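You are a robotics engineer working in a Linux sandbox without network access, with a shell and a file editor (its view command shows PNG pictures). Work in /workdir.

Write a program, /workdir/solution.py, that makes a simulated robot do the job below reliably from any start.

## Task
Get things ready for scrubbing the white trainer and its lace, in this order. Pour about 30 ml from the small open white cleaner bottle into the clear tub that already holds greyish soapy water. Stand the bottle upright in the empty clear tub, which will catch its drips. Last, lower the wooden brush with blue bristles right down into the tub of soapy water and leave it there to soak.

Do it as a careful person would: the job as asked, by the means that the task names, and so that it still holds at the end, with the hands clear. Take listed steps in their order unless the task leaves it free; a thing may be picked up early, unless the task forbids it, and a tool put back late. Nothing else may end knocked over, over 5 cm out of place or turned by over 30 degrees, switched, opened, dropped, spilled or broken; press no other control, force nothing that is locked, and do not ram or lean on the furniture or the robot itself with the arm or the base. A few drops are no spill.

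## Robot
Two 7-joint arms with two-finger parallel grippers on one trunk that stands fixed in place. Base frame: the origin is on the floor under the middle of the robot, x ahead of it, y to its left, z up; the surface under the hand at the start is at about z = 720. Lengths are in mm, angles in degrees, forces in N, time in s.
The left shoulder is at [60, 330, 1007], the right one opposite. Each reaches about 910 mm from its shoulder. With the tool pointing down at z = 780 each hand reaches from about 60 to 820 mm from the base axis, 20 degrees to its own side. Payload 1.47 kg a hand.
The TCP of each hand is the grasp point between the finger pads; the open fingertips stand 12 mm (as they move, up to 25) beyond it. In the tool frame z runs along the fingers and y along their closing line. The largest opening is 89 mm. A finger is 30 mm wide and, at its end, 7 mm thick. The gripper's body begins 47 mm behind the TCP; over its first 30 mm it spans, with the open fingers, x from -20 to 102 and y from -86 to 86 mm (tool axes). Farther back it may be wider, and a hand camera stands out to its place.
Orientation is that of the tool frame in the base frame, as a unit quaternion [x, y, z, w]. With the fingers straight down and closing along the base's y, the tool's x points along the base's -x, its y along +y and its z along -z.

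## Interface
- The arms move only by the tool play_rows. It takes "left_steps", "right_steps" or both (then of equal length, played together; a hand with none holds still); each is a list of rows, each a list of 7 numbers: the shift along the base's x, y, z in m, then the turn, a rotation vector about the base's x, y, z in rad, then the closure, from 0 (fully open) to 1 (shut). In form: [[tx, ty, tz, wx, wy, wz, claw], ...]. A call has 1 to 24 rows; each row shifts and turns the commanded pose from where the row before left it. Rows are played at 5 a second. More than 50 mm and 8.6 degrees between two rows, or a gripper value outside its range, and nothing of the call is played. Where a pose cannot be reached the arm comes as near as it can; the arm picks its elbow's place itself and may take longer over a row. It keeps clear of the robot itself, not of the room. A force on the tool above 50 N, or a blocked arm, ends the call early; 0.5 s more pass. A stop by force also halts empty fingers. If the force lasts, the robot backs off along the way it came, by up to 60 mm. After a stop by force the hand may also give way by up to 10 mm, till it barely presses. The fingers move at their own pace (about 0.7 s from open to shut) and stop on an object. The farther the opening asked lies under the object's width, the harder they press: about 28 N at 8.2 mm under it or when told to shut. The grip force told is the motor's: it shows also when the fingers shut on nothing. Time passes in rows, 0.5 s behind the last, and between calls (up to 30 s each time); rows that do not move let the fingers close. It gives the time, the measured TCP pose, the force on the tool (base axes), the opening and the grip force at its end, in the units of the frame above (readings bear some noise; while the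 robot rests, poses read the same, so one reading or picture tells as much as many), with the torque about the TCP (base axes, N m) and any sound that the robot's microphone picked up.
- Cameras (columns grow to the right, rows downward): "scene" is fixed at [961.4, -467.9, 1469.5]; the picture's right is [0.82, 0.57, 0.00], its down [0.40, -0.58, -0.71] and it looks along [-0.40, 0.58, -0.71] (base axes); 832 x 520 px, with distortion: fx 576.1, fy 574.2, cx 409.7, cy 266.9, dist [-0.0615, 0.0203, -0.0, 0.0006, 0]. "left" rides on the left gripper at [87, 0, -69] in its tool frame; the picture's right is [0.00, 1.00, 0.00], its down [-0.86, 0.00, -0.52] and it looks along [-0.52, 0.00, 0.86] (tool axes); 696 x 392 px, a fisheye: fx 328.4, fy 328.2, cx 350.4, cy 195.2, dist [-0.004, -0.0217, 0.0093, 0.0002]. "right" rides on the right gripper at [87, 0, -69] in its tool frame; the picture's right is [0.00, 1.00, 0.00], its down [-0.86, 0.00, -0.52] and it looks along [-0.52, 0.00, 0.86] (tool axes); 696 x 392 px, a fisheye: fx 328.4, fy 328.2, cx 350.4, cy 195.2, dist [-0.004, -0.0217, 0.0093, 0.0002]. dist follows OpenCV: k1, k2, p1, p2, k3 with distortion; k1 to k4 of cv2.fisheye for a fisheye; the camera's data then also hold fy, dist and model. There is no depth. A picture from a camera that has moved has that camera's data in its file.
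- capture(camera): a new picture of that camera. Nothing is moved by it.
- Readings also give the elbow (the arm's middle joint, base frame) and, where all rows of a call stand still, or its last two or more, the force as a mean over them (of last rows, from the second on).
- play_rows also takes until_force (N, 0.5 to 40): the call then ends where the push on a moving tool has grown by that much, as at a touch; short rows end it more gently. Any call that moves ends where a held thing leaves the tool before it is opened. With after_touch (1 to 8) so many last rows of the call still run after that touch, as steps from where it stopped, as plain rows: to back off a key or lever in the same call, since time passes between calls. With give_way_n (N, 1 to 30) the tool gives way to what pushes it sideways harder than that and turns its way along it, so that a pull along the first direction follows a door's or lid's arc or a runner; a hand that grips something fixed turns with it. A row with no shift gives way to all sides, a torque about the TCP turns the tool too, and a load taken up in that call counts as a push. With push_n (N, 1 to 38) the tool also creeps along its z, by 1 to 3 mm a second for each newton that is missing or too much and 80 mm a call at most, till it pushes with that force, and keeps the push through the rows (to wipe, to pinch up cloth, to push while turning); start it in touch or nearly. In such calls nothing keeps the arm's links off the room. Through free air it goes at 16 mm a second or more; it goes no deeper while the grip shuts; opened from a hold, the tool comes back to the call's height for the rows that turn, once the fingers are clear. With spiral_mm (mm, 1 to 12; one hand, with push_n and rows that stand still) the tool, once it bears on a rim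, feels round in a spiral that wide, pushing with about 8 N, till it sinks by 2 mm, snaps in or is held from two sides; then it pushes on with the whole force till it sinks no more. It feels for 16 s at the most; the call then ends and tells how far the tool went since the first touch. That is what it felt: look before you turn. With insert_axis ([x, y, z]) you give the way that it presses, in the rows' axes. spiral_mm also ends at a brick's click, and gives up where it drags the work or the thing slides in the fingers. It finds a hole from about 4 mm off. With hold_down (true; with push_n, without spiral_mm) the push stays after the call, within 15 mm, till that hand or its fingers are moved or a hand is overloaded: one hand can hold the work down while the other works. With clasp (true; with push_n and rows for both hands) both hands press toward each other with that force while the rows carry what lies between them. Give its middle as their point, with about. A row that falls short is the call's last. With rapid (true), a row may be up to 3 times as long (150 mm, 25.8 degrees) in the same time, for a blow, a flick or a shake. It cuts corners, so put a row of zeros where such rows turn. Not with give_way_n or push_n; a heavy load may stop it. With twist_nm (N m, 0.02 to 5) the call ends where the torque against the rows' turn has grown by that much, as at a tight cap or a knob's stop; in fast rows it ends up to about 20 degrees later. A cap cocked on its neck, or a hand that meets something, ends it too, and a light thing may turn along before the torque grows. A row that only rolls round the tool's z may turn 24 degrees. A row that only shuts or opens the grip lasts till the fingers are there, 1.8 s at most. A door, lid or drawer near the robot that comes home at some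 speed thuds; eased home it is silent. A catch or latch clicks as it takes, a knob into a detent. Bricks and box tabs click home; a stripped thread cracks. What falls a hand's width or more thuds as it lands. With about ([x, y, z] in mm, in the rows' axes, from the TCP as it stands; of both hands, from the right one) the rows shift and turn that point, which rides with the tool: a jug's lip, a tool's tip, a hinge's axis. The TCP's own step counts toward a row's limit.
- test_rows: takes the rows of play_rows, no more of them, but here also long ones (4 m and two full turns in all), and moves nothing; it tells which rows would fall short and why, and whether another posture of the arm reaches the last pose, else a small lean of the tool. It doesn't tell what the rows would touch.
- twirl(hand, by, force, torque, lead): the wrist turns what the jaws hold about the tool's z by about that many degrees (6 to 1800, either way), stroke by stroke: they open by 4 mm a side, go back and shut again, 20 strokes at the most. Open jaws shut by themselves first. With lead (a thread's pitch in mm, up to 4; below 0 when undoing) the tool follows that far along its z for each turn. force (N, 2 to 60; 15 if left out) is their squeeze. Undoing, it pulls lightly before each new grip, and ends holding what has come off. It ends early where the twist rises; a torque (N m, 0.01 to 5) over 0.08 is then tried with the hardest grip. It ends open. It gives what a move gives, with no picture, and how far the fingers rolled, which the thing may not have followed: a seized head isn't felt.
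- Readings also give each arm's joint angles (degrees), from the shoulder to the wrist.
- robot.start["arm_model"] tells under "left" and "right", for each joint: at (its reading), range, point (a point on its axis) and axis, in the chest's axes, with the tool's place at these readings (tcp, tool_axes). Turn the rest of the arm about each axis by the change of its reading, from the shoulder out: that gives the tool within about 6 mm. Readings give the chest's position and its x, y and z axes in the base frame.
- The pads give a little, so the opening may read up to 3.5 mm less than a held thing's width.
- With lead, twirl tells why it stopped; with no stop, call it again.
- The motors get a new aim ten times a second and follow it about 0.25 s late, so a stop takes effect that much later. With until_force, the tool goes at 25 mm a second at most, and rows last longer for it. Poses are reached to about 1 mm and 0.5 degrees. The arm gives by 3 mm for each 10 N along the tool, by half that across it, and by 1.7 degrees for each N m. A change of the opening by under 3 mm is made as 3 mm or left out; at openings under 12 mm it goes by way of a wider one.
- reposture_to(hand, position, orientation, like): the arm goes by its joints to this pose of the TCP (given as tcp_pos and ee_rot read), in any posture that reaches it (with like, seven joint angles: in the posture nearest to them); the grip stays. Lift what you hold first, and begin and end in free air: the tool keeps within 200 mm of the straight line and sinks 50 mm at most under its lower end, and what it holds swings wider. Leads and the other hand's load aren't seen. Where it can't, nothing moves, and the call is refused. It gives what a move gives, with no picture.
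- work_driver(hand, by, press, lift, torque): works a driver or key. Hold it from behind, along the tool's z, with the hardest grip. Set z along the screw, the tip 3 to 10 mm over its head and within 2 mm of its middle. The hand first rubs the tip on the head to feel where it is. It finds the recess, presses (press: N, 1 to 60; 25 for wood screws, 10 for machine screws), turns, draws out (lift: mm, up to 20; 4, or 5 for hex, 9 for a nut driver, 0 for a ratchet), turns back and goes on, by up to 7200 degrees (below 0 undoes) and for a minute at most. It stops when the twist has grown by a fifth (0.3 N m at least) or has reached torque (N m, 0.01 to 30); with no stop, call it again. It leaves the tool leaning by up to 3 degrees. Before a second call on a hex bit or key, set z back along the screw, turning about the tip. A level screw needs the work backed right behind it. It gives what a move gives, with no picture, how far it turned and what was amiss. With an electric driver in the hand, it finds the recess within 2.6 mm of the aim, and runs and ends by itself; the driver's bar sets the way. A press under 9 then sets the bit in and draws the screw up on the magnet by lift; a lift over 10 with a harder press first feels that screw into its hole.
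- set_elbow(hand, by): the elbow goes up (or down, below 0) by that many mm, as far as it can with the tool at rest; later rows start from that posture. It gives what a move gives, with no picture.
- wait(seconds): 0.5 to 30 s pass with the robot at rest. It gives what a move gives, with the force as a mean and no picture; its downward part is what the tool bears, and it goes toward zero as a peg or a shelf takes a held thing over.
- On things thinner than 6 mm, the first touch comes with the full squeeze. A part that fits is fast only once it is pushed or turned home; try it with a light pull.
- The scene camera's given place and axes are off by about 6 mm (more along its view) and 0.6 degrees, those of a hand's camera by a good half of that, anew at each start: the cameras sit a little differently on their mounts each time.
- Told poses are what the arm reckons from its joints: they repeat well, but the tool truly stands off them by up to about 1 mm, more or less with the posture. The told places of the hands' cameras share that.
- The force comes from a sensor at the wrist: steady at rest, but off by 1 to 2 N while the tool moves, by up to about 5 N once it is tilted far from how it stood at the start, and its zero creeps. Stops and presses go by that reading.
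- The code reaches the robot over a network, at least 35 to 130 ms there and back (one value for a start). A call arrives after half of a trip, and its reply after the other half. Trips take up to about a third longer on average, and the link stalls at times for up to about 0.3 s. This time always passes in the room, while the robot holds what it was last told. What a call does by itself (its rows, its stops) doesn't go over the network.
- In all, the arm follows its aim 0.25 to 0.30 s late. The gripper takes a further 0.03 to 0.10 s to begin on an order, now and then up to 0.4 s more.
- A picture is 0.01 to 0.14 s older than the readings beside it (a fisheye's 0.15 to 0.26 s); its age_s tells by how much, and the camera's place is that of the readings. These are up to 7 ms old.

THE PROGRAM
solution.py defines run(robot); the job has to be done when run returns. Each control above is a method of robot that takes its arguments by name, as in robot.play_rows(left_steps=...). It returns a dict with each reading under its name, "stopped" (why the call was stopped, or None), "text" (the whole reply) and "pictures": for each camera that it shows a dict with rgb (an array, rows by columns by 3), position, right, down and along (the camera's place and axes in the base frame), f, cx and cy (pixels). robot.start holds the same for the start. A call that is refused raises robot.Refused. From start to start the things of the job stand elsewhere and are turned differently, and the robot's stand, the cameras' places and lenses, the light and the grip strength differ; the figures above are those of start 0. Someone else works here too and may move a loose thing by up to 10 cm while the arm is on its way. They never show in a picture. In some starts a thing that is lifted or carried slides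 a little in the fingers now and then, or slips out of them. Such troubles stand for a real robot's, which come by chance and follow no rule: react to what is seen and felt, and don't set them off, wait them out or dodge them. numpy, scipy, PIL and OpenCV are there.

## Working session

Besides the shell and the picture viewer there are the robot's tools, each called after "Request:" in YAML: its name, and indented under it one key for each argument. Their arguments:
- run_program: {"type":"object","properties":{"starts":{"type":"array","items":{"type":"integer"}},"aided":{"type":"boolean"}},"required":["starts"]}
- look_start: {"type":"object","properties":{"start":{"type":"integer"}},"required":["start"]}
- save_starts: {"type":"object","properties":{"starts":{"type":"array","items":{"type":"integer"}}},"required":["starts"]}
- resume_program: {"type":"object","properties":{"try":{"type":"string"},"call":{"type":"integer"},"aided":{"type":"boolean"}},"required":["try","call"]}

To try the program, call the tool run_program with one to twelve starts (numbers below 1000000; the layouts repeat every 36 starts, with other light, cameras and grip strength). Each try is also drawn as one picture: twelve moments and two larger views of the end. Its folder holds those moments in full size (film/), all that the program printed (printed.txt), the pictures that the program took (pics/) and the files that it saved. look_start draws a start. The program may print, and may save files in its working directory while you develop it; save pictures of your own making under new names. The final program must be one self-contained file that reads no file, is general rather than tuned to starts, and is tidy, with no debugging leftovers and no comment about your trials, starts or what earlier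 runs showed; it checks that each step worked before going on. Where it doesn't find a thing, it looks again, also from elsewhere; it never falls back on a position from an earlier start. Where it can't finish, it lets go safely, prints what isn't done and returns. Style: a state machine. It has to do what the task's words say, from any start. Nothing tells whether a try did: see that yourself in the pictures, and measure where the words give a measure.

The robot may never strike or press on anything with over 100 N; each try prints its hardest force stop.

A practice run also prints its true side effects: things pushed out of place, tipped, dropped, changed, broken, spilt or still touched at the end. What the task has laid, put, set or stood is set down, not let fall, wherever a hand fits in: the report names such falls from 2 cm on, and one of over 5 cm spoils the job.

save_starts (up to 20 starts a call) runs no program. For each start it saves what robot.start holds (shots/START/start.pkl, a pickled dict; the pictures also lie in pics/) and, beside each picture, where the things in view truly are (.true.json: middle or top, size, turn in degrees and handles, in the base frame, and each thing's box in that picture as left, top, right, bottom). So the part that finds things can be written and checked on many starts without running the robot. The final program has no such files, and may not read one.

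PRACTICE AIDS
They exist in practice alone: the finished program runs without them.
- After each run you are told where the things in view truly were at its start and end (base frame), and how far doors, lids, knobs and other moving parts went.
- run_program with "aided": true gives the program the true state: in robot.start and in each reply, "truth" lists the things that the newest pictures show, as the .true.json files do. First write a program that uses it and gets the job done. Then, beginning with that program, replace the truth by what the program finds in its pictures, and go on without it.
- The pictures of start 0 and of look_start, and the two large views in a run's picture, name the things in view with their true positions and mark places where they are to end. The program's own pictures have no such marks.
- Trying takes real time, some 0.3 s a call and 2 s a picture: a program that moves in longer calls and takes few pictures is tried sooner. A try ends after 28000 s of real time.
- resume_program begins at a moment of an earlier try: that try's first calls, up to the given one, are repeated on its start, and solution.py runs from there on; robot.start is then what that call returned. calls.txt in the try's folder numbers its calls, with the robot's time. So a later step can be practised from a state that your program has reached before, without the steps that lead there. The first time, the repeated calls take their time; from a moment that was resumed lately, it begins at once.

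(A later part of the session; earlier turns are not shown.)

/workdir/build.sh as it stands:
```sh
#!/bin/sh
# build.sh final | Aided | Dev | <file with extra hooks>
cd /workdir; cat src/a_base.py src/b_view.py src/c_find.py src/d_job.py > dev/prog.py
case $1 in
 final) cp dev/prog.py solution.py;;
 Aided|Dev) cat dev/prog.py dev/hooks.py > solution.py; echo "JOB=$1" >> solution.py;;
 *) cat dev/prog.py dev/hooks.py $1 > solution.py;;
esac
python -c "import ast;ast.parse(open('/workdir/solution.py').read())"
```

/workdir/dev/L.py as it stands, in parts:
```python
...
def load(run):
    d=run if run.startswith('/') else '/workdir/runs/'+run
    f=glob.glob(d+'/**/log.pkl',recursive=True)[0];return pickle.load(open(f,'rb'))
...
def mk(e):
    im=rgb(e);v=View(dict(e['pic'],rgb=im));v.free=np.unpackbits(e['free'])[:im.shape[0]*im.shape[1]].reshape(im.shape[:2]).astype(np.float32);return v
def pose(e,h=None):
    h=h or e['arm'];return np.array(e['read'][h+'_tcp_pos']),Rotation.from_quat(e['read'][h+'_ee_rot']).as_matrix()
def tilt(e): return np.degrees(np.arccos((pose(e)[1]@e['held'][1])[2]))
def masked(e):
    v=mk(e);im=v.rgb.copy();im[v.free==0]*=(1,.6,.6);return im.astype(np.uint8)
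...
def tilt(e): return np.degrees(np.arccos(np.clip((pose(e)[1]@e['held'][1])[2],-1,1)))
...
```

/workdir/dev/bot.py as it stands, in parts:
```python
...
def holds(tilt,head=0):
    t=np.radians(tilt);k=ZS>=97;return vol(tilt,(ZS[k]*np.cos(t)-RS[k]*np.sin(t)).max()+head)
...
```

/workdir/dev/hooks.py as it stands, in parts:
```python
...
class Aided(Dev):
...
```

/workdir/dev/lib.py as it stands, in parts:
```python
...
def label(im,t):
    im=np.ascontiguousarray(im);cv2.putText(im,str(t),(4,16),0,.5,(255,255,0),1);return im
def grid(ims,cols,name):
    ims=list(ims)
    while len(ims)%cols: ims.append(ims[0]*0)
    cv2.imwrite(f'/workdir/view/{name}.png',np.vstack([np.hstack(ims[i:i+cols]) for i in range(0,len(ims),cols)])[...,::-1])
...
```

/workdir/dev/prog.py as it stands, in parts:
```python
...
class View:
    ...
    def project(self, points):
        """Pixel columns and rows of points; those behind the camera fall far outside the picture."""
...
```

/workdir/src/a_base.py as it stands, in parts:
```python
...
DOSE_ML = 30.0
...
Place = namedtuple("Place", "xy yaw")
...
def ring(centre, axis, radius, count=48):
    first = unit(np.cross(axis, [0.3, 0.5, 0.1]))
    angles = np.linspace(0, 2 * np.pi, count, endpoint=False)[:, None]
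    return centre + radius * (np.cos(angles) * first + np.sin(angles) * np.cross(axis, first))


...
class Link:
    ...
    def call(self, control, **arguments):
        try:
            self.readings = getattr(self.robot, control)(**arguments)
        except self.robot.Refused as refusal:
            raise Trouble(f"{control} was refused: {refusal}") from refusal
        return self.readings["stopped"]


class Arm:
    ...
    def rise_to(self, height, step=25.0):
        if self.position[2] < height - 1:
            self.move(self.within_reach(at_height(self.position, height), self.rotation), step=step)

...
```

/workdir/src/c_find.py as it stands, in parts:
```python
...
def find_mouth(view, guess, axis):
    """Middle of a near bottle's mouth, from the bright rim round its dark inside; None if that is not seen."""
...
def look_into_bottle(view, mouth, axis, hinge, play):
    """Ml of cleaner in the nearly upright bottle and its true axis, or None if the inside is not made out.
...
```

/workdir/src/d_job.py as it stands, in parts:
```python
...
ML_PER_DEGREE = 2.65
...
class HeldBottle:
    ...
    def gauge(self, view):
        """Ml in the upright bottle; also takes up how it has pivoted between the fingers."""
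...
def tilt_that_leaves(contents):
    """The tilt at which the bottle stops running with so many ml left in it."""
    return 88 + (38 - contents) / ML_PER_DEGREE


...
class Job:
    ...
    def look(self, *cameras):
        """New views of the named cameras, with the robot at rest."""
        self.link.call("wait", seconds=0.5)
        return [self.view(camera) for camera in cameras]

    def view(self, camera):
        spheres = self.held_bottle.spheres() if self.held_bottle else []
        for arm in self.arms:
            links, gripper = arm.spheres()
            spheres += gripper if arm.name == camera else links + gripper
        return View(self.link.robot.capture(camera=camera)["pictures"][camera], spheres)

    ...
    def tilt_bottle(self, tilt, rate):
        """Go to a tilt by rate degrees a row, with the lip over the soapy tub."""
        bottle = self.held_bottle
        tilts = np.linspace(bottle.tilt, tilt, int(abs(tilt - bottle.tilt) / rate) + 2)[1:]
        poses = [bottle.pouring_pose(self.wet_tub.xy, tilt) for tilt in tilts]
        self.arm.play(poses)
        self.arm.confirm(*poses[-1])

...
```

```bash
cd /workdir && cat src/d_job.py
```

```text
# ---------------------------------------------------------------- grips

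BrushGrip = namedtuple("BrushGrip", "position rotation lean offset opening")
TUB_LEAN = 21
ML_PER_DEGREE = 2.65


def plan_bottle_grip(arm, bottle, base, tubs):
    """Pose of a side grip on the standing bottle that is within reach and clear of the tubs, or None."""
    outline = gripper_outline(72)
    best_cost, best = np.inf, None
    for swing, pitch, short in itertools.product(range(-45, 46, 15), (35, 32, 30), range(0, 19, 2)):
        yaw = arm.yaw_to(bottle) + swing
        rotation = facing(yaw, pitch)
        position = at_height(bottle, base + BOTTLE_GRIP_HEIGHT) - short * heading(yaw)
        clearance = min(tub_clearance(tub, position + outline @ rotation.T) for tub in tubs)
        cost = abs(swing) / 30 + (35 - pitch) / 5 + ((short + 2 * (35 - pitch) - 7) / 6) ** 2 + max(0, 10 - clearance) ** 2 / 10
        if cost < best_cost and arm.reaches(position, rotation):
            best_cost, best = cost, (position, rotation)
    return best


def plan_brush_grip(arm, brush, tubs):
    """A grip across the lying brush, or None.

    A far brush is reached by leaning the hand along it; one that lies crosswise also needs the fingers to come
    down askew, so that it turns into line as they shut. Grips that lean little enough to enter the tub come first.
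    """
    yaw = arm.yaw_to(brush.xy)
    crosswise = fold(brush.yaw - yaw)
    sign = np.sign(crosswise)

    def cost(skew, roll, lean, offset):
        return (skew / 30) ** 2 + (roll / 9) ** 2 + (lean / 40) ** 2 + (offset / 15) ** 2 + 2.5 * (lean > TUB_LEAN)

    choices = itertools.product(range(0, 36, 5), range(0, 13, 3), range(0, 52, 3), (0, 10, 20))
    for skew, roll, lean, offset in sorted(choices, key=lambda choice: cost(*choice)):
        grip_yaw = yaw + crosswise - sign * skew
        rotation = turn(heading(grip_yaw), -sign * roll) @ facing(grip_yaw, 90 - lean)
        opening = min(FULL_OPENING, 72.0 + skew)
        position = at_height(brush.xy, TABLE + 32) - offset * heading(yaw + crosswise) - 16 * rotation[:, 2] * (1, 1, 0)
        if not arm.reaches(position, rotation):
            continue
        outline = np.vstack([gripper_outline(width) for width in (44, opening)]) @ rotation.T
        position[2] = TABLE + 6 - outline[:, 2].min()
        if arm.reaches(position, rotation) and min(tub_clearance(tub, position + outline) for tub in tubs) > 5:
            return BrushGrip(position, rotation, lean, offset, opening)
    return None


class HeldBottle:
    """The bottle in an arm's fingers, in the tool frame, kept up to date from the hand's pictures."""

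    def __init__(self, arm, mouth):
        self.arm = arm
        self.axis = arm.rotation.T @ UP
        self.mouth = arm.rotation.T @ (mouth - arm.position)
        self.gauged_mouth = None

    @property
    def pitch(self):
        """The tool's dip that holds the bottle upright."""
        return np.degrees(np.arcsin(-self.axis[2]))

    @property
    def tilt(self):
        return np.degrees(np.arccos(np.clip(self.arm.rotation[2] @ self.axis, -1, 1)))

    def outline(self):
        return np.vstack([ring(self.mouth - depth * self.axis, self.axis, radius, 12)
                          for depth, radius in ((0, 12), (26, BOTTLE_RADIUS), (BOTTLE_HEIGHT, BOTTLE_RADIUS))])

    def spheres(self):
        return [(self.arm.position + self.arm.rotation @ (self.mouth - depth * self.axis), BOTTLE_RADIUS + 2)
                for depth in range(15, 115, 15)]

    def follow(self, view):
        """Find the mouth in the hand's picture, and tell how far it has slid since the bottle was last gauged."""
        position, rotation = self.arm.position, self.arm.rotation
        mouth = find_mouth(view, position + rotation @ self.mouth, rotation @ self.axis)
        if mouth is None:
            raise Trouble("the bottle's mouth is not seen in the hand")
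        self.mouth = rotation.T @ (mouth - position)
        if self.mouth @ self.axis < 26:
            raise Trouble("the bottle has slid too far down")
        return 0.0 if self.gauged_mouth is None else np.linalg.norm(self.mouth - self.gauged_mouth)

    def gauge(self, view):
        """Ml in the upright bottle; also takes up how it has pivoted between the fingers."""
        slide = self.follow(view)
        position, rotation = self.arm.position, self.arm.rotation
        inside = look_into_bottle(view, position + rotation @ self.mouth, rotation @ self.axis, rotation[:, 1],
                                  min(2 + 2 * slide, 20))
        if inside is None:
            raise Trouble("the cleaner's level is not seen")
        contents, axis = inside
        self.axis, self.gauged_mouth = rotation.T @ axis, self.mouth
        return contents

    def standing_pose(self, xy, base):
        """Pose that holds the bottle upright with its foot at a place."""
        rotation = facing(self.arm.yaw_to(xy), self.pitch)
        return at_height(xy, base + BOTTLE_HEIGHT) - rotation @ self.mouth, rotation

    def pouring_pose(self, xy, tilt):
        """Pose that tilts the bottle with its lip over a place, hand and bottle just clear of the tub's rim.

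        It tips nearly sideways, so that a pivot between the fingers hardly changes its tilt.
        """
        rotation = turn(heading(90 - self.arm.side * 72), tilt) @ facing(0, self.pitch)
        rotation = turn(UP, self.arm.yaw_to(xy) - bearing(rotation[:, 2])) @ rotation
        axis = rotation @ self.axis
        lip = rotation @ self.mouth - MOUTH_RADIUS * (UP - axis[2] * axis)
        lowest = (np.vstack([self.outline(), gripper_outline(40)]) @ rotation[2]).min()
        wrist = -247 * rotation[2, 2] - 76
        return at_height(xy - lip[:2], max(TUB_RIM + 12 - lowest, TABLE + 75 - wrist)), rotation


def tilt_that_leaves(contents):
    """The tilt at which the bottle stops running with so many ml left in it."""
    return 88 + (38 - contents) / ML_PER_DEGREE


# ---------------------------------------------------------------- the job

class Job:
    """The state machine. Each state is a method that returns the next state, or None at the end."""

    STEPS = ("pouring the cleaner", "standing the bottle in the empty tub", "putting the brush in the soapy water")
    TRAVEL_HEIGHT = TABLE + 240
    CARRY_HEIGHT = TABLE + 205

    def __init__(self, robot):
        self.link = Link(robot)
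        self.arms = [Arm(self.link, name) for name in ("left", "right")]
        self.bottle = self.brush = self.wet_tub = self.dry_tub = None
        self.held_bottle = self.brush_grip = self.taken_from = None
        self.first_contents = self.last_tilt = None
        self.poured = 0.0
        self.steps_done = 0

    def run(self):
        visits = Counter()
        state = self.survey
        while state:
            visits[state.__name__] += 1
            if visits[state.__name__] > 6 and state != self.give_up:
                state = self.give_up
            try:
                state = state()
            except Trouble as trouble:
                print(f"{state.__name__}: {trouble}")
                state = None if state == self.give_up else self.recover

    # ---- looking

    def look(self, *cameras):
        """New views of the named cameras, with the robot at rest."""
        self.link.call("wait", seconds=0.5)
        return [self.view(camera) for camera in cameras]

    def view(self, camera):
        spheres = self.held_bottle.spheres() if self.held_bottle else []
        for arm in self.arms:
            links, gripper = arm.spheres()
            spheres += gripper if arm.name == camera else links + gripper
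        return View(self.link.robot.capture(camera=camera)["pictures"][camera], spheres)

    def look_over(self, xy, height, pitch):
        """Views of a place from the working hand, brought to stand short of it, and from the scene camera."""
        arm = self.arm
        yaw = arm.yaw_to(xy)
        rotation = facing(yaw, pitch)
        position = arm.within_reach(at_height(xy, height) - 50 * heading(yaw), rotation) - 20 * heading(yaw)
        if arm.held_width:
            arm.move(position, rotation)
        else:
            arm.rise_to(self.TRAVEL_HEIGHT)
            arm.swing_to(position, rotation)
        return self.look(arm.name, "scene")

    def choose_arm(self, *places):
        """Take the arm that is nearest to the farthest of the places, and park the other."""
        self.arm = min(self.arms, key=lambda arm: max(arm.distance_to(xy) - spare for xy, spare in places))
        for arm in self.arms:
            if arm is not self.arm:
                self.park(arm)

    def park(self, arm):
        position = np.array([470.0, arm.side * 400.0, 1040.0])
        if np.linalg.norm(arm.position - position) > 10:
            arm.rise_to(self.TRAVEL_HEIGHT)
            arm.swing_to(position, facing(-arm.side * 10, 45))

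    # ---- states

    def survey(self):
        """Find the four things from both hands and the scene camera."""
        views = []
        for reach, pitch in ((540, 48), (640, 26)):
            for arm in self.arms:
                arm.swing_to(np.array([reach, arm.side * 190.0 - 30, 980.0]), facing(-arm.side * 18, pitch))
            views += self.look("left", "right")
        for arm in self.arms:
            self.park(arm)
        views += self.look("left", "right", "scene")
        self.find_all(views)
        return self.next_step()

    def next_step(self):
        return (self.take_bottle, self.take_bottle, self.take_brush, self.finish)[self.steps_done]

    def take_bottle(self):
        """Grip the bottle from the side and lift it."""
        self.choose_arm((self.bottle, 50), (self.wet_tub.xy, 0), (self.dry_tub.xy, 0))
        arm, tubs = self.arm, (self.wet_tub, self.dry_tub)
        arm.open_to(72)
        self.bottle = self.find_bottle(self.look_over(self.bottle, self.TRAVEL_HEIGHT, 32))
        for _ in range(4):
            aim = self.bottle
            grip = plan_bottle_grip(arm, aim, TABLE, tubs)
            if grip is None:
                raise Trouble("the bottle is out of reach")
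            position, rotation = grip
            arm.rise_to(position[2] + 85)
            arm.move(position + 85 * UP, rotation)
            self.bottle = self.find_bottle(self.look(arm.name, "scene"))
            if np.linalg.norm(self.bottle - aim) > 12:
                continue
            aim = self.bottle
            position, rotation = plan_bottle_grip(arm, aim, TABLE, tubs) or grip
            arm.move(position + 70 * UP, rotation)
            if arm.move(position, rotation, step=5, touch=6):
                raise Trouble("the hand met something beside the bottle")
            arm.confirm(position, rotation, 10)
            self.bottle = self.find_bottle(self.look(arm.name, "scene"))
            if np.linalg.norm(self.bottle - aim) < 10:
                break
        else:
            raise Trouble("the bottle does not stay put")
        self.taken_from = arm.position, arm.rotation
        arm.shut_on(34, 44)
        self.held_bottle = HeldBottle(arm, at_height(self.bottle, TABLE + BOTTLE_HEIGHT))
        contents = self.held_bottle.gauge(self.look(arm.name)[0])
        self.first_contents = self.first_contents or contents
        arm.rise_to(self.CARRY_HEIGHT, step=12)
        self.held_bottle.follow(self.look(arm.name)[0])
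        return self.stand_bottle if self.steps_done else self.pour

    def bring_bottle_to(self, tub, wet):
        """Carry the bottle upright to a tub; tell where the tub is now and how many ml the bottle holds."""
        for _ in range(4):
            pitch = self.held_bottle.pitch
            views = self.look_over(tub.xy, self.CARRY_HEIGHT, pitch)
            contents = self.held_bottle.gauge(views[0])
            last, tub = tub, self.find_tub(views, tub, wet)
            if np.linalg.norm(tub.xy - last.xy) < 15 and abs(self.held_bottle.pitch - pitch) < 2:
                return tub, contents
        raise Trouble("tub or bottle does not stay put")

    def tilt_bottle(self, tilt, rate):
        """Go to a tilt by rate degrees a row, with the lip over the soapy tub."""
        bottle = self.held_bottle
        tilts = np.linspace(bottle.tilt, tilt, int(abs(tilt - bottle.tilt) / rate) + 2)[1:]
        poses = [bottle.pouring_pose(self.wet_tub.xy, tilt) for tilt in tilts]
        self.arm.play(poses)
        self.arm.confirm(*poses[-1])

    def pour(self):
        """Gauge the bottle; while the dose is short, tilt it just so far that the missing part runs out."""
        bottle = self.held_bottle
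        self.wet_tub, contents = self.bring_bottle_to(self.wet_tub, wet=True)
        self.poured = self.first_contents - contents
        missing = DOSE_ML - self.poured
        if missing < 3.5 or contents < 3:
            self.steps_done = 1
            return self.stand_bottle
        tilt = self.last_tilt + missing / ML_PER_DEGREE if self.last_tilt else tilt_that_leaves(contents - missing)
        tilt = min(tilt, 106)
        self.arm.move(*bottle.pouring_pose(self.wet_tub.xy, 0))
        self.tilt_bottle(tilt_that_leaves(contents) - 18, 4)
        views = self.look(self.arm.name, "scene")
        tub_shift = np.linalg.norm(self.find_tub(views, self.wet_tub, True).xy - self.wet_tub.xy)
        if bottle.follow(views[0]) < 3 and tub_shift < 15:
            self.tilt_bottle(tilt, 1.5)
            self.last_tilt = tilt
            self.link.call("wait", seconds=6)
        self.tilt_bottle(0, 4)
        return self.pour

    def stand_bottle(self):
        """Set the bottle down in the middle of the empty tub and let go."""
        arm, bottle = self.arm, self.held_bottle
        self.dry_tub, _ = self.bring_bottle_to(self.dry_tub, wet=False)
        hover = bottle.standing_pose(self.dry_tub.xy, TUB_RIM + 25)
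        arm.move(*hover)
        arm.confirm(*hover)
        views = self.look(arm.name, "scene")
        tub_shift = np.linalg.norm(self.find_tub(views, self.dry_tub, False).xy - self.dry_tub.xy)
        if bottle.follow(views[0]) > 3 or tub_shift > 12 or \
                not arm.lower_onto(*bottle.standing_pose(self.dry_tub.xy, TUB_FLOOR), 15):
            arm.rise_to(self.CARRY_HEIGHT)
            return self.stand_bottle
        self.bottle = self.dry_tub.xy
        self.let_go(58)
        self.bottle = self.find_bottle(self.look(arm.name, "scene"))
        if outline_distance(self.dry_tub, WATER_HALF, self.bottle) > -10:
            raise Trouble("the bottle does not stand in the empty tub")
        self.steps_done = 2
        return self.take_brush

    def take_brush(self):
        """Grip the brush across its back and lift it."""
        self.choose_arm((self.brush.xy, 0), (self.wet_tub.xy, 0))
        arm, tubs = self.arm, (self.wet_tub, self.dry_tub)
        self.brush = self.find_brush(self.look_over(self.brush.xy, self.TRAVEL_HEIGHT, 45))
        for _ in range(4):
            aim = self.brush
            grip = plan_brush_grip(arm, aim, tubs)
            if grip is None:
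                raise Trouble("the brush is out of reach")
            arm.open_to(grip.opening)
            hover = arm.within_reach(grip.position + 85 * UP, grip.rotation)
            arm.move(hover, grip.rotation)
            self.brush = self.find_brush(self.look(arm.name, "scene"))
            if np.linalg.norm(self.brush.xy - aim.xy) > 12 or abs(fold(self.brush.yaw - aim.yaw)) > 10:
                continue
            aim = self.brush
            grip = plan_brush_grip(arm, aim, tubs) or grip
            arm.open_to(grip.opening)
            arm.move(arm.within_reach(grip.position + 45 * UP, grip.rotation), grip.rotation, step=15)
            if arm.move(grip.position, grip.rotation, step=4, touch=6) and arm.position[2] > grip.position[2] + 6:
                raise Trouble("the hand met something beside the brush")
            arm.confirm(grip.position, grip.rotation, 10)
            self.brush = self.find_brush(self.look(arm.name, "scene"))
            if np.linalg.norm(self.brush.xy - aim.xy) < 10:
                break
            arm.rise_to(hover[2])
        else:
            raise Trouble("the brush does not stay put")
        self.taken_from, self.brush_grip = (arm.position, arm.rotation), grip
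        arm.shut_on(30, 50)
        arm.rise_to(arm.position[2] + 50, step=10)
        return self.soak_brush if grip.lean <= TUB_LEAN else self.fetch_brush

    def brush_pose(self, place, base):
        """Pose that holds the gripped brush level at a place."""
        grip = self.brush_grip
        rotation = facing(place.yaw, 90 - grip.lean)
        position = at_height(place.xy, base + grip.position[2] - TABLE)
        return position - grip.offset * heading(place.yaw) - 16 * rotation[:, 2] * (1, 1, 0), rotation

    def fetch_brush(self):
        """Lay a far brush down nearer and in line with the arm, where it can be gripped more steeply."""
        arm = self.arm
        yaw = arm.yaw_to(self.brush.xy)
        spot = Place(self.brush.xy - max(0, arm.distance_to(self.brush.xy) - 775) * heading(yaw)[:2], yaw)
        position, rotation = self.brush_pose(spot, TABLE)
        arm.move(position + 45 * UP, rotation, step=15)
        if not arm.lower_onto(position, rotation, 30):
            raise Trouble("the brush does not come to rest on the table")
        self.brush = spot
        self.let_go(70)
        return self.take_brush

    def soak_brush(self):
        """Lower the brush to the floor of the soapy tub and let go."""
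        arm = self.arm
        arm.rise_to(TABLE + 170)
        yaw = arm.yaw_to(self.wet_tub.xy)
        for height in (TUB_RIM + 90, TUB_RIM + 35):
            last = self.wet_tub
            yaw += fold(last.yaw - yaw)
            arm.move(*self.brush_pose(Place(last.xy, yaw), height))
            self.wet_tub = self.find_tub(self.look(arm.name, "scene"), last, True)
            if np.linalg.norm(self.wet_tub.xy - last.xy) > 12:
                return self.soak_brush
        place = Place(self.wet_tub.xy, yaw + fold(self.wet_tub.yaw - yaw))
        hover = self.brush_pose(place, TUB_RIM + 25)
        arm.move(*hover, step=10)
        arm.confirm(*hover)
        if not arm.lower_onto(*self.brush_pose(place, TUB_FLOOR), 30):
            return self.soak_brush
        self.brush = place
        self.let_go(arm.opening + 8)
        self.brush = self.find_brush(self.look(arm.name, "scene"))
        if outline_distance(self.wet_tub, WATER_HALF, self.brush.xy) > -15:
            raise Trouble("the brush does not lie in the soapy tub")
        self.steps_done = 3
        return self.finish

    def finish(self):
        for arm in self.arms:
            self.park(arm)
        print(f"Done: about {self.poured:.0f} ml poured, the bottle stands in the empty tub, the brush soaks.")

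    def recover(self):
        """Put back whatever is still in the fingers, and take the present step up again."""
        self.put_back()
        return self.next_step()

    def give_up(self):
        print("Not done:", "; ".join(self.STEPS[self.steps_done:]) or "moving the hands clear")
        self.put_back()
        for arm in self.arms:
            self.park(arm)

    def put_back(self):
        arm = self.arm
        if arm.closure == 1 and arm.opening > 10:
            arm.held_width = None
            position, rotation = self.taken_from
            if self.held_bottle:
                if self.held_bottle.tilt > 25:
                    self.tilt_bottle(0, 4)
                rotation = facing(bearing(rotation[:, 2]), self.held_bottle.pitch)
            if np.linalg.norm(arm.position[:2] - position[:2]) > 25:
                arm.rise_to(self.CARRY_HEIGHT)
                arm.move(arm.within_reach(at_height(position, self.CARRY_HEIGHT), rotation), rotation)
            arm.lower_onto(position, rotation, np.inf)
        self.let_go(max(arm.opening, 58))

    def let_go(self, opening):
        self.held_bottle = None
        self.arm.open_to(opening)
        self.arm.rise_to(TABLE + 165, step=10)


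def run(robot):
    Job(robot).run()
```

```bash
cd /workdir && cat dev/hooks.py dev/L.py dev/x1.py
```

```text
# ======== development hooks (not part of the final program)
import pickle, sys, traceback
BOT,WET,DRY,BRU='white cleaner bottle','right plastic tub','left plastic tub','blue scrubbing brush'
class Spy:
    def __init__(s,robot):
        s.r=robot;s.start=robot.start;s.Refused=robot.Refused;s.truth={};s.log=[];s.moves=[];s.last=robot.start;s.note(robot.start)
    def note(s,r):
        for t in r.get('truth') or []: s.truth[t['name']]=t
    def __getattr__(s,n):
        def f(**k):
            r=getattr(s.r,n)(**k);s.note(r)
            if n!='capture':
                s.last=r;s.moves.append((n,[x.name for x in traceback.extract_stack()[-6:-2]],{a:b for a,b in r.items() if a not in('pictures','truth','arm_model')}))
            return r
        return f
def tplace(t,off=0): return Place(np.array(t['centre'][:2]),t['yaw']+off)
class Dev(Job):
    def view(s,camera):
        spy=s.link.robot
        spheres=s.held_bottle.spheres() if s.held_bottle else []
        for arm in s.arms:
            l,g=arm.spheres();spheres+=g if arm.name==camera else l+g
        pic=spy.capture(camera=camera)['pictures'][camera];v=View(pic,spheres)
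        hb=s.held_bottle
        spy.log.append(dict(cam=camera,stack=[x.name for x in traceback.extract_stack()[-6:-1]],pic={a:b for a,b in pic.items() if a!='rgb'},
            png=cv2.imencode('.png',np.ascontiguousarray(pic['rgb'][...,::-1]),[16,1])[1],free=np.packbits(v.free>0),truth=dict(spy.truth),call=len(spy.moves)+len(spy.log)+1,
            read={a:b for a,b in spy.last.items() if a not in('pictures','truth','arm_model','text')},arm=s.arm.name,
            held=hb and (hb.mouth.copy(),hb.axis.copy()),belief=(s.bottle,s.brush and tuple(s.brush),s.wet_tub and tuple(s.wet_tub),s.dry_tub and tuple(s.dry_tub))))
        return v
    def bring_bottle_to(s,tub,wet):
        t,c=Job.bring_bottle_to(s,tub,wet);s.doses.append((s.last_tilt and round(float(s.last_tilt),1),round(float(c),1)));return t,c
class Aided(Dev):
    def find_all(s,views):
        T=s.link.robot.truth;s.bottle=tplace(T[BOT]).xy;s.brush=tplace(T[BRU]);s.wet_tub=tplace(T[WET],90);s.dry_tub=tplace(T[DRY],90)
    def find_bottle(s,views): return tplace(s.link.robot.truth[BOT]).xy
    def find_brush(s,views): return tplace(s.link.robot.truth[BRU])
    def find_tub(s,views,tub,wet): return tplace(s.link.robot.truth[WET if wet else DRY],90)
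def run(robot):
    spy=Spy(robot);j=JOB(spy);j.doses=[]
    try: j.run()
    finally:
        print(j.first_contents and round(j.first_contents,1),j.doses)
        pickle.dump((spy.log,spy.moves,j.doses),open('log.pkl','wb'))
import sys;sys.path.insert(0,'/workdir/dev')
from prog import *
import pickle,glob,os
from lib import label,grid,BOT,WET,DRY,BRU
def tp(t,o=0): return Place(np.array(t['centre'][:2]),t['yaw']+o)
def load(run):
    d=run if run.startswith('/') else '/workdir/runs/'+run
    f=glob.glob(d+'/**/log.pkl',recursive=True)[0];return pickle.load(open(f,'rb'))
def rgb(e): return cv2.imdecode(e['png'],1)[...,::-1]
def mk(e):
    im=rgb(e);v=View(dict(e['pic'],rgb=im));v.free=np.unpackbits(e['free'])[:im.shape[0]*im.shape[1]].reshape(im.shape[:2]).astype(np.float32);return v
def pose(e,h=None):
    h=h or e['arm'];return np.array(e['read'][h+'_tcp_pos']),Rotation.from_quat(e['read'][h+'_ee_rot']).as_matrix()
def tilt(e): return np.degrees(np.arccos((pose(e)[1]@e['held'][1])[2]))
def masked(e):
    v=mk(e);im=v.rgb.copy();im[v.free==0]*=(1,.6,.6);return im.astype(np.uint8)
def crop(e,k=2.5,gain=1.3):
    v=mk(e);p,R=pose(e);u=v.project(p+R@e['held'][0])
    c=cv2.getRectSubPix(v.rgb,(110,110),tuple(u));c=cv2.resize(c,None,fx=k,fy=k,interpolation=cv2.INTER_CUBIC)
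    return label(np.clip(c*gain,0,255).astype(np.uint8),f'{tilt(e):.1f}')
def tilt(e): return np.degrees(np.arccos(np.clip((pose(e)[1]@e['held'][1])[2],-1,1)))
def crop(e,k=2.5,gain=1.2):
    v=mk(e);c=cv2.resize(v.rgb[220:350,280:410],None,fx=k,fy=k,interpolation=cv2.INTER_CUBIC)
    return label(np.clip(c*gain,0,255).astype(np.uint8),f'{tilt(e):.1f}/{e["truth"][BOT]["tilt"]}')
class X(Aided):
    def shot(s,t):
        s.link.call('wait',seconds=t);v=s.view(s.arm.name)
    def pour(s):
        s.arm.rise_to(930);s.wet_tub=Place(np.array([430.,-s.arm.side*130.]),0)
        b=s.link.robot.start['truth'];F={848:96,904:120,735:92,889:100,924:96,903:120}.get(int([t for t in b if t['name']==BOT][0]['centre'][0]),96)
        s.arm.move(*s.held_bottle.pouring_pose(s.wet_tub.xy,0));s.shot(1);t=0
        for a,w in [(a,2.5) for a in (50,60,66,70,73,76,79,82,85,88)]+[(F,2),(F,2),(F,4),(F,8),(85,2.5),(76,2.5),(0,1)]:
            if a!=t: s.tilt_bottle(t,a,4 if t==0 or a==0 else 1)
            t=a;s.shot(w)
        s.steps_done=3;print(F)
        return None
JOB=X
```

```bash
cd /workdir && cat > dev/x2.py <<'E'
class X(Aided):
    def find_tub(s,views,tub,wet): return Place(np.array([430.,-s.arm.side*130.]),0) if wet else Aided.find_tub(s,views,tub,wet)
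    def shot(s,t):
        s.link.call('wait',seconds=t);v=s.view(s.arm.name)
        try: c=round(s.held_bottle.gauge(v),1)
        except Trouble: c=None
        s.doses.append(c)
    def pour(s):
        s.arm.rise_to(930);s.wet_tub=s.find_tub(0,0,1)
        Aided.pour(s)
        s.shot(.5);s.shot(4)
        b=s.held_bottle
        for t in (20,40,60,75,80,85):
            s.tilt_bottle(t,4);s.link.call('wait',seconds=1.5);s.view(s.arm.name)
        s.tilt_bottle(0,4);s.shot(3)
        s.steps_done=3
        return None
JOB=X
E
./build.sh dev/x2.py; ls runs | tail -5
```

```text
012_start3
013_start36
013_start39
013_start68
013_start71
```

Request:
run_program:
  starts: [68,71,39,36]
  aided: true

```text
start 68: the program ran to its end; ended at 114 s after 75 calls; force stops 0; side effects: spilled 31 ml or g; cleaner bottle is still touched; something was spilt; picture: runs/014_start68/film.png
truly, at the start (base frame, mm): white cleaner bottle middle [927.0, -175.0, 777.0], turned 63.0 degrees; right plastic tub middle [526.0, -233.0, 751.0], turned -89.0 degrees; left plastic tub middle [612.0, -367.0, 751.0], turned 86.0 degrees; blue scrubbing brush middle [733.0, -65.0, 737.0], turned -18.0 degrees; purple toothbrush middle [574.0, -38.0, 728.0], turned 40.0 degrees; sponge middle [730.0, -530.0, 736.0]; black suede brush middle [630.0, 59.0, 730.0], turned -20.0 degrees
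truly, at the end (base frame, mm): white cleaner bottle middle [428.0, 130.0, 845.0], turned 105.0 degrees; right plastic tub middle [526.0, -233.0, 751.0], turned -89.0 degrees; left plastic tub middle [612.0, -367.0, 751.0], turned 86.0 degrees; blue scrubbing brush middle [733.0, -65.0, 737.0], turned -18.0 degrees; white shoelace middle [555.0, 230.0, 735.0]; purple toothbrush middle [574.0, -38.0, 728.0], turned 40.0 degrees; black suede brush middle [630.0, 59.0, 730.0], turned -20.0 degrees; lace loop middle [590.0, 617.0, 813.0]; unlaced white trainer middle [680.0, 286.0, 773.0], turned -138.0 degrees; red cloth middle [739.0, 154.0, 733.0], its own corners [[571.0, 159.0, 743.0], [752.0, 144.0, 725.0], [830.0, 237.0, 723.0], [788.0, 163.0, 773.0]], 45% lying open; lace end middle [607.0, 643.0, 814.0]; lace loop middle [574.0, 669.0, 817.0]; laced white trainer middle [584.0, 640.0, 777.0], turned -2.0 degrees
truly, parts that move: spray bottle trigger turns from 0 (shut) to 20 (open) degrees: -0 at the start, -0 to -0 on the way, -0 at the end
45.9 [(None, 45.4), np.float64(-4.6), np.float64(-6.3), np.float64(-5.9)]

start 71: the program ran to its end; ended at 114 s after 74 calls; force stops 0; side effects: spilled 29 ml or g; cleaner bottle is still touched; something was spilt; picture: runs/014_start71/film.png
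truly, at the start (base frame, mm): white cleaner bottle middle [821.0, -58.0, 777.0], turned 150.0 degrees; right plastic tub middle [642.0, -10.0, 751.0], turned -70.0 degrees; left plastic tub middle [700.0, -160.0, 751.0], turned -90.0 degrees; blue scrubbing brush middle [864.0, 190.0, 737.0], turned 81.0 degrees; purple toothbrush middle [624.0, 161.0, 728.0], turned 40.0 degrees; white shoelace middle [605.0, 429.0, 735.0]; black suede brush middle [680.0, 259.0, 730.0], turned -20.0 degrees
truly, at the end (base frame, mm): white cleaner bottle middle [428.0, 128.0, 849.0], turned -167.0 degrees; right plastic tub middle [642.0, -10.0, 751.0], turned -70.0 degrees; left plastic tub middle [700.0, -160.0, 751.0], turned -90.0 degrees; blue scrubbing brush middle [864.0, 190.0, 737.0], turned 81.0 degrees; purple toothbrush middle [624.0, 161.0, 728.0], turned 40.0 degrees; black suede brush middle [680.0, 259.0, 730.0], turned -20.0 degrees; white shoelace middle [605.0, 429.0, 735.0]; unlaced white trainer middle [730.0, 486.0, 773.0], turned -138.0 degrees; red cloth middle [789.0, 354.0, 733.0], its own corners [[621.0, 359.0, 743.0], [802.0, 344.0, 725.0], [881.0, 437.0, 723.0], [838.0, 363.0, 773.0]], 45% lying open
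truly, parts that move: spray bottle trigger turns from 0 (shut) to 20 (open) degrees: -0 at the start, -0 to -0 on the way, -0 at the end
48.3 [(None, 46.1), np.float64(18.4), np.float64(19.4), np.float64(18.3)]

start 39: the program ran to its end; ended at 110 s after 74 calls; force stops 0; side effects: spilled 30 ml or g; cleaner bottle is still touched; something was spilt; picture: runs/014_start39/film.png
truly, at the start (base frame, mm): white cleaner bottle middle [735.0, -82.0, 777.0], turned -34.0 degrees; right plastic tub middle [630.0, -40.0, 751.0], turned 0.0 degrees; left plastic tub middle [796.0, -204.0, 751.0], turned -88.0 degrees; blue scrubbing brush middle [843.0, 97.0, 737.0], turned -164.0 degrees; purple toothbrush middle [624.0, 111.0, 728.0], turned 40.0 degrees
truly, at the end (base frame, mm): white cleaner bottle middle [431.0, 128.0, 850.0], turned 7.0 degrees; right plastic tub middle [630.0, -40.0, 751.0], turned 0.0 degrees; left plastic tub middle [796.0, -204.0, 751.0], turned -88.0 degrees; blue scrubbing brush middle [843.0, 97.0, 737.0], turned -164.0 degrees; purple toothbrush middle [624.0, 111.0, 728.0], turned 40.0 degrees; black suede brush middle [680.0, 209.0, 730.0], turned -20.0 degrees; white shoelace middle [605.0, 379.0, 735.0]; unlaced white trainer middle [730.0, 436.0, 773.0], turned -138.0 degrees; red cloth middle [789.0, 304.0, 733.0], its own corners [[621.0, 309.0, 743.0], [802.0, 294.0, 725.0], [880.0, 387.0, 723.0], [838.0, 313.0, 773.0]], 45% lying open
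55.0 [(None, 55.2), np.float64(25.9), np.float64(25.7), np.float64(25.7)]

start 36: the program ran to its end; ended at 109 s after 74 calls; force stops 0; side effects: spilled 30 ml or g; cleaner bottle is still touched; something was spilt; picture: runs/014_start36/film.png
truly, at the start (base frame, mm): white cleaner bottle middle [848.0, -51.0, 777.0], turned -92.0 degrees; right plastic tub middle [590.0, 67.0, 751.0], turned -96.0 degrees; left plastic tub middle [665.0, -136.0, 751.0], turned 82.0 degrees; blue scrubbing brush middle [863.0, 192.0, 737.0], turned 77.0 degrees; purple toothbrush middle [624.0, 211.0, 728.0], turned 40.0 degrees
truly, at the end (base frame, mm): white cleaner bottle middle [430.0, 130.0, 847.0], turned -59.0 degrees; right plastic tub middle [590.0, 67.0, 751.0], turned -96.0 degrees; left plastic tub middle [665.0, -136.0, 751.0], turned 82.0 degrees; blue scrubbing brush middle [863.0, 192.0, 737.0], turned 77.0 degrees; purple toothbrush middle [624.0, 211.0, 728.0], turned 40.0 degrees; white shoelace middle [605.0, 479.0, 735.0]; black suede brush middle [680.0, 309.0, 730.0], turned -20.0 degrees; unlaced white trainer middle [730.0, 536.0, 773.0], turned -138.0 degrees; red cloth middle [789.0, 404.0, 733.0], its own corners [[621.0, 409.0, 743.0], [802.0, 394.0, 725.0], [881.0, 487.0, 723.0], [838.0, 413.0, 773.0]], 45% lying open
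truly, parts that move: spray bottle trigger turns from 0 (shut) to 20 (open) degrees: -0 at the start, -0 to -0 on the way, -0 at the end; small spray bottle trigger turns from 0 (shut) to 20 (open) degrees: -0 at the start, -0 to -0 on the way, -0 at the end
56.4 [(None, 54.3), np.float64(24.9), np.float64(25.4), np.float64(25.1)]
```

```bash
cd /workdir; cat dev/t_up.py; cat dev/lib.py | sed -n 1,200p | grep -n "def " 
```

```text
from L import *
ims=[]
for r in sys.argv[1:]:
    log,mv,d=load(r);P=[e for e in log if e['held'] and e['cam']!='scene' and 'bring_bottle_to' in e['stack']]
    for e in P[1:3]:
        v=mk(e);p,R=pose(e);a=R@e['held'][1];m=find_mouth(v,p+R@e['held'][0],a)
        if m is None: continue
        V,a2=look_into_bottle(v,m,a,R[:,1],4) or (0,a)
        u=v.project(m);K=4.;c=cv2.resize(cv2.getRectSubPix(v.rgb,(101,101),tuple(u)),None,fx=K,fy=K,interpolation=cv2.INTER_CUBIC)
        x=cv2.GaussianBlur(c,(0,0),3)+3;g=np.log(x[...,1]/x[...,0])
        c=np.clip(c*1.8,0,255).astype(np.uint8);g=np.dstack([np.clip(128+g*800,0,255).astype(np.uint8)]*3)
        for W,col in((V/4,(255,255,0)),(V,(255,0,0))):
            for q in v.project(ring(m-(112-W/1.11)*a2,a2,18.8,36)):
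                for im in(c,g): cv2.circle(im,tuple(((q-u+50.5)*K).astype(int).tolist()),1,col,-1)
        ims.append(np.vstack([label(c,f'{r} {V:.1f} {[float(x) for x in look_into_bottle.info]}'),g]))
grid(ims,4,'a')
3:def unit(v):
5:def rotv(v): return Rot.from_rotvec(v).as_matrix()
7:    def __init__(s,start,hand):
13:    def fk(s,q):
20:    def ik(s,p,R,q,n=80):
31:def side(yaw,pitch):
37:    def __init__(s,d):
40:    def px(s,P):
49:    def ray(s,uv):
53:    def hit(s,uv,z):
55:def load_start(s):
61:    def __init__(s,robot):
63:    def pose(s,h): return np.array(s.last[h+'_tcp_pos'],float),Rot.from_quat(s.last[h+'_ee_rot']).as_matrix()
64:    def rows(s,h,path,**kw):
72:    def go(s,h,p2,R2=None,mm=35,deg=7,**kw):
77:    def grip(s,h,c):
79:    def show(s,h,tag=''):
81:def load_pic(f):
83:def topview(c,cx,cy,z,hx,hy,res=1.0):
87:def label(im,t):
89:def grid(ims,cols,name):
93:def need(sh,p,R):
95:def az_of(sh,p): return np.degrees(np.arctan2(p[1]-sh[1],p[0]-sh[0]))
96:def repost(m,arm,h,p,R,q0):
99:def survey(m,arms):
```

```bash
cd /workdir/dev && cat > t_up2.py <<'E'
from L import *
ims=[]
for spec in sys.argv[1:]:
    r,k=spec.split(':')
    log,mv,d=load(r);P=[e for e in log if e['held'] and e['cam']!='scene' and tilt(e)<15]
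    for e in [P[int(i)] for i in k.split(',')]:
        v=mk(e);p,R=pose(e);a=R@e['held'][1];m=find_mouth(v,p+R@e['held'][0],a)
        if m is None: continue
        V,a2=look_into_bottle(v,m,a,R[:,1],3) or (0,a)
        u=v.project(m);K=4.;c=cv2.resize(cv2.getRectSubPix(v.rgb,(101,101),tuple(u)),None,fx=K,fy=K,interpolation=cv2.INTER_CUBIC)
        x=cv2.GaussianBlur(c,(0,0),3)+3;g=np.log(x[...,1]/x[...,0])
        c=np.clip(c*1.8,0,255).astype(np.uint8);g=np.dstack([np.clip(128+g*800,0,255).astype(np.uint8)]*3)
        for W,col in((V/4,(255,255,0)),(V,(255,0,0))):
            for q in v.project(ring(m-(112-W/1.11)*a2,a2,18.8,36)):
                for im in(g,): cv2.circle(im,tuple(((q-u+50.5)*K).astype(int).tolist()),1,col,-1)
        ims.append(np.vstack([label(c,f'{r} {V:.1f} {[float(x) for x in look_into_bottle.info]}'),g]))
grid(ims,4,'a')
E
python t_up2.py 014_start68:2,-1 014_start71:2,-1
```

```text
(no output)
```

View /workdir/view/a.png

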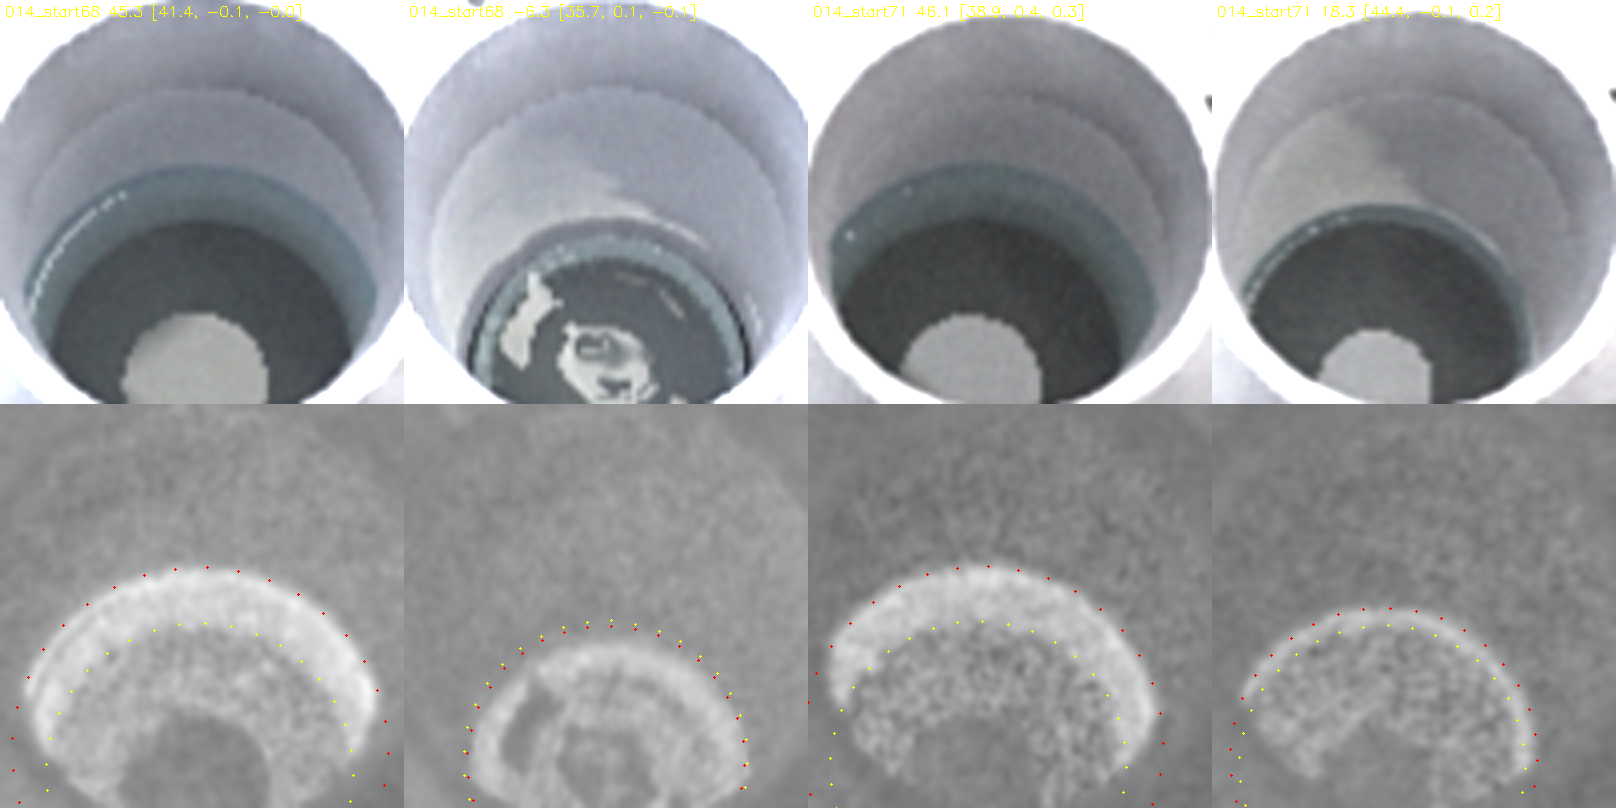

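```bash
cd /workdir && python - <<'E'
import re
p='src/d_job.py';s=open(p).read()
s=s.replace('''ML_PER_DEGREE = 2.65
''','''# The tilts at which the bottle stops running, and the ml that it then still holds.
STOP_TILTS = np.array([76.0, 88.0, 92.8, 96.0, 100.0, 106.0])
STOP_CONTENTS = np.array([70.0, 38.0, 25.0, 16.3, 7.0, 0.0])
SHALLOW_ML = 12.0
''')
s=s.replace('''    """The tilt at which the bottle stops running with so many ml left in it."""
    return 88 + (38 - contents) / ML_PER_DEGREE
''','''    return np.interp(contents, STOP_CONTENTS[::-1], STOP_TILTS[::-1])


def contents_left_by(tilt):
    return np.interp(tilt, STOP_TILTS, STOP_CONTENTS)
''')
s=s.replace('''        self.first_contents = self.last_tilt = None
''','''        self.full_readings = []
        self.last_tilt = None
''')
s=s.replace('''        contents = self.held_bottle.gauge(self.look(arm.name)[0])
        self.first_contents = self.first_contents or contents
''','''        self.gauge(self.look(arm.name)[0])
''')
s=s.replace('''            contents = self.held_bottle.gauge(views[0])
            last, tub''','''            contents = self.gauge(views[0])
            last, tub''')
s=s.replace('''    def bring_bottle_to(self''','''    def gauge(self, view):
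        """Ml in the held bottle. A shallow rest shows no clean level; the last tilt then tells how much it is."""
        contents = self.held_bottle.gauge(view)
        if self.last_tilt is None:
            self.full_readings.append(contents)
            return np.median(self.full_readings)
        return contents if contents > SHALLOW_ML else contents_left_by(self.last_tilt)

    def bring_bottle_to(self''')
s=s.replace('''        self.poured = self.first_contents - contents
        missing = DOSE_ML - self.poured
        if missing < 3.5 or contents < 3:
            self.steps_done = 1
            return self.stand_bottle
        tilt = self.last_tilt + missing / ML_PER_DEGREE if self.last_tilt else tilt_that_leaves(contents - missing)
        tilt = min(tilt, 106)
''','''        self.poured = np.median(self.full_readings) - contents
        missing = DOSE_ML - self.poured
        if missing < 5 or contents < 3:
            self.steps_done = 1
            return self.stand_bottle
        tilt = tilt_that_leaves((contents_left_by(self.last_tilt) if self.last_tilt else contents) - missing)
''')
open(p,'w').write(s)
p='dev/hooks.py';s=open(p).read()
s=s.replace("print(j.first_contents and round(j.first_contents,1),j.doses)","print([round(float(x),1) for x in j.full_readings],j.doses)")
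open(p,'w').write(s)
E
./build.sh Aided; cd dev; cat > t_sv.py <<'E'
from L import *
log,mv,d=load(sys.argv[1])
P=[e for e in log if 'survey' in e['stack']]
ims=[cv2.resize(masked(e),(696,392)) for e in P]
grid(ims,3,'a');print(len(log),[(e['cam'][0],e['stack'][-3] if e['stack'][-2]!='look' else e['stack'][-4:-2]) for e in log][:0])
E
python t_sv.py 013_start68
```

```text
39 []
```

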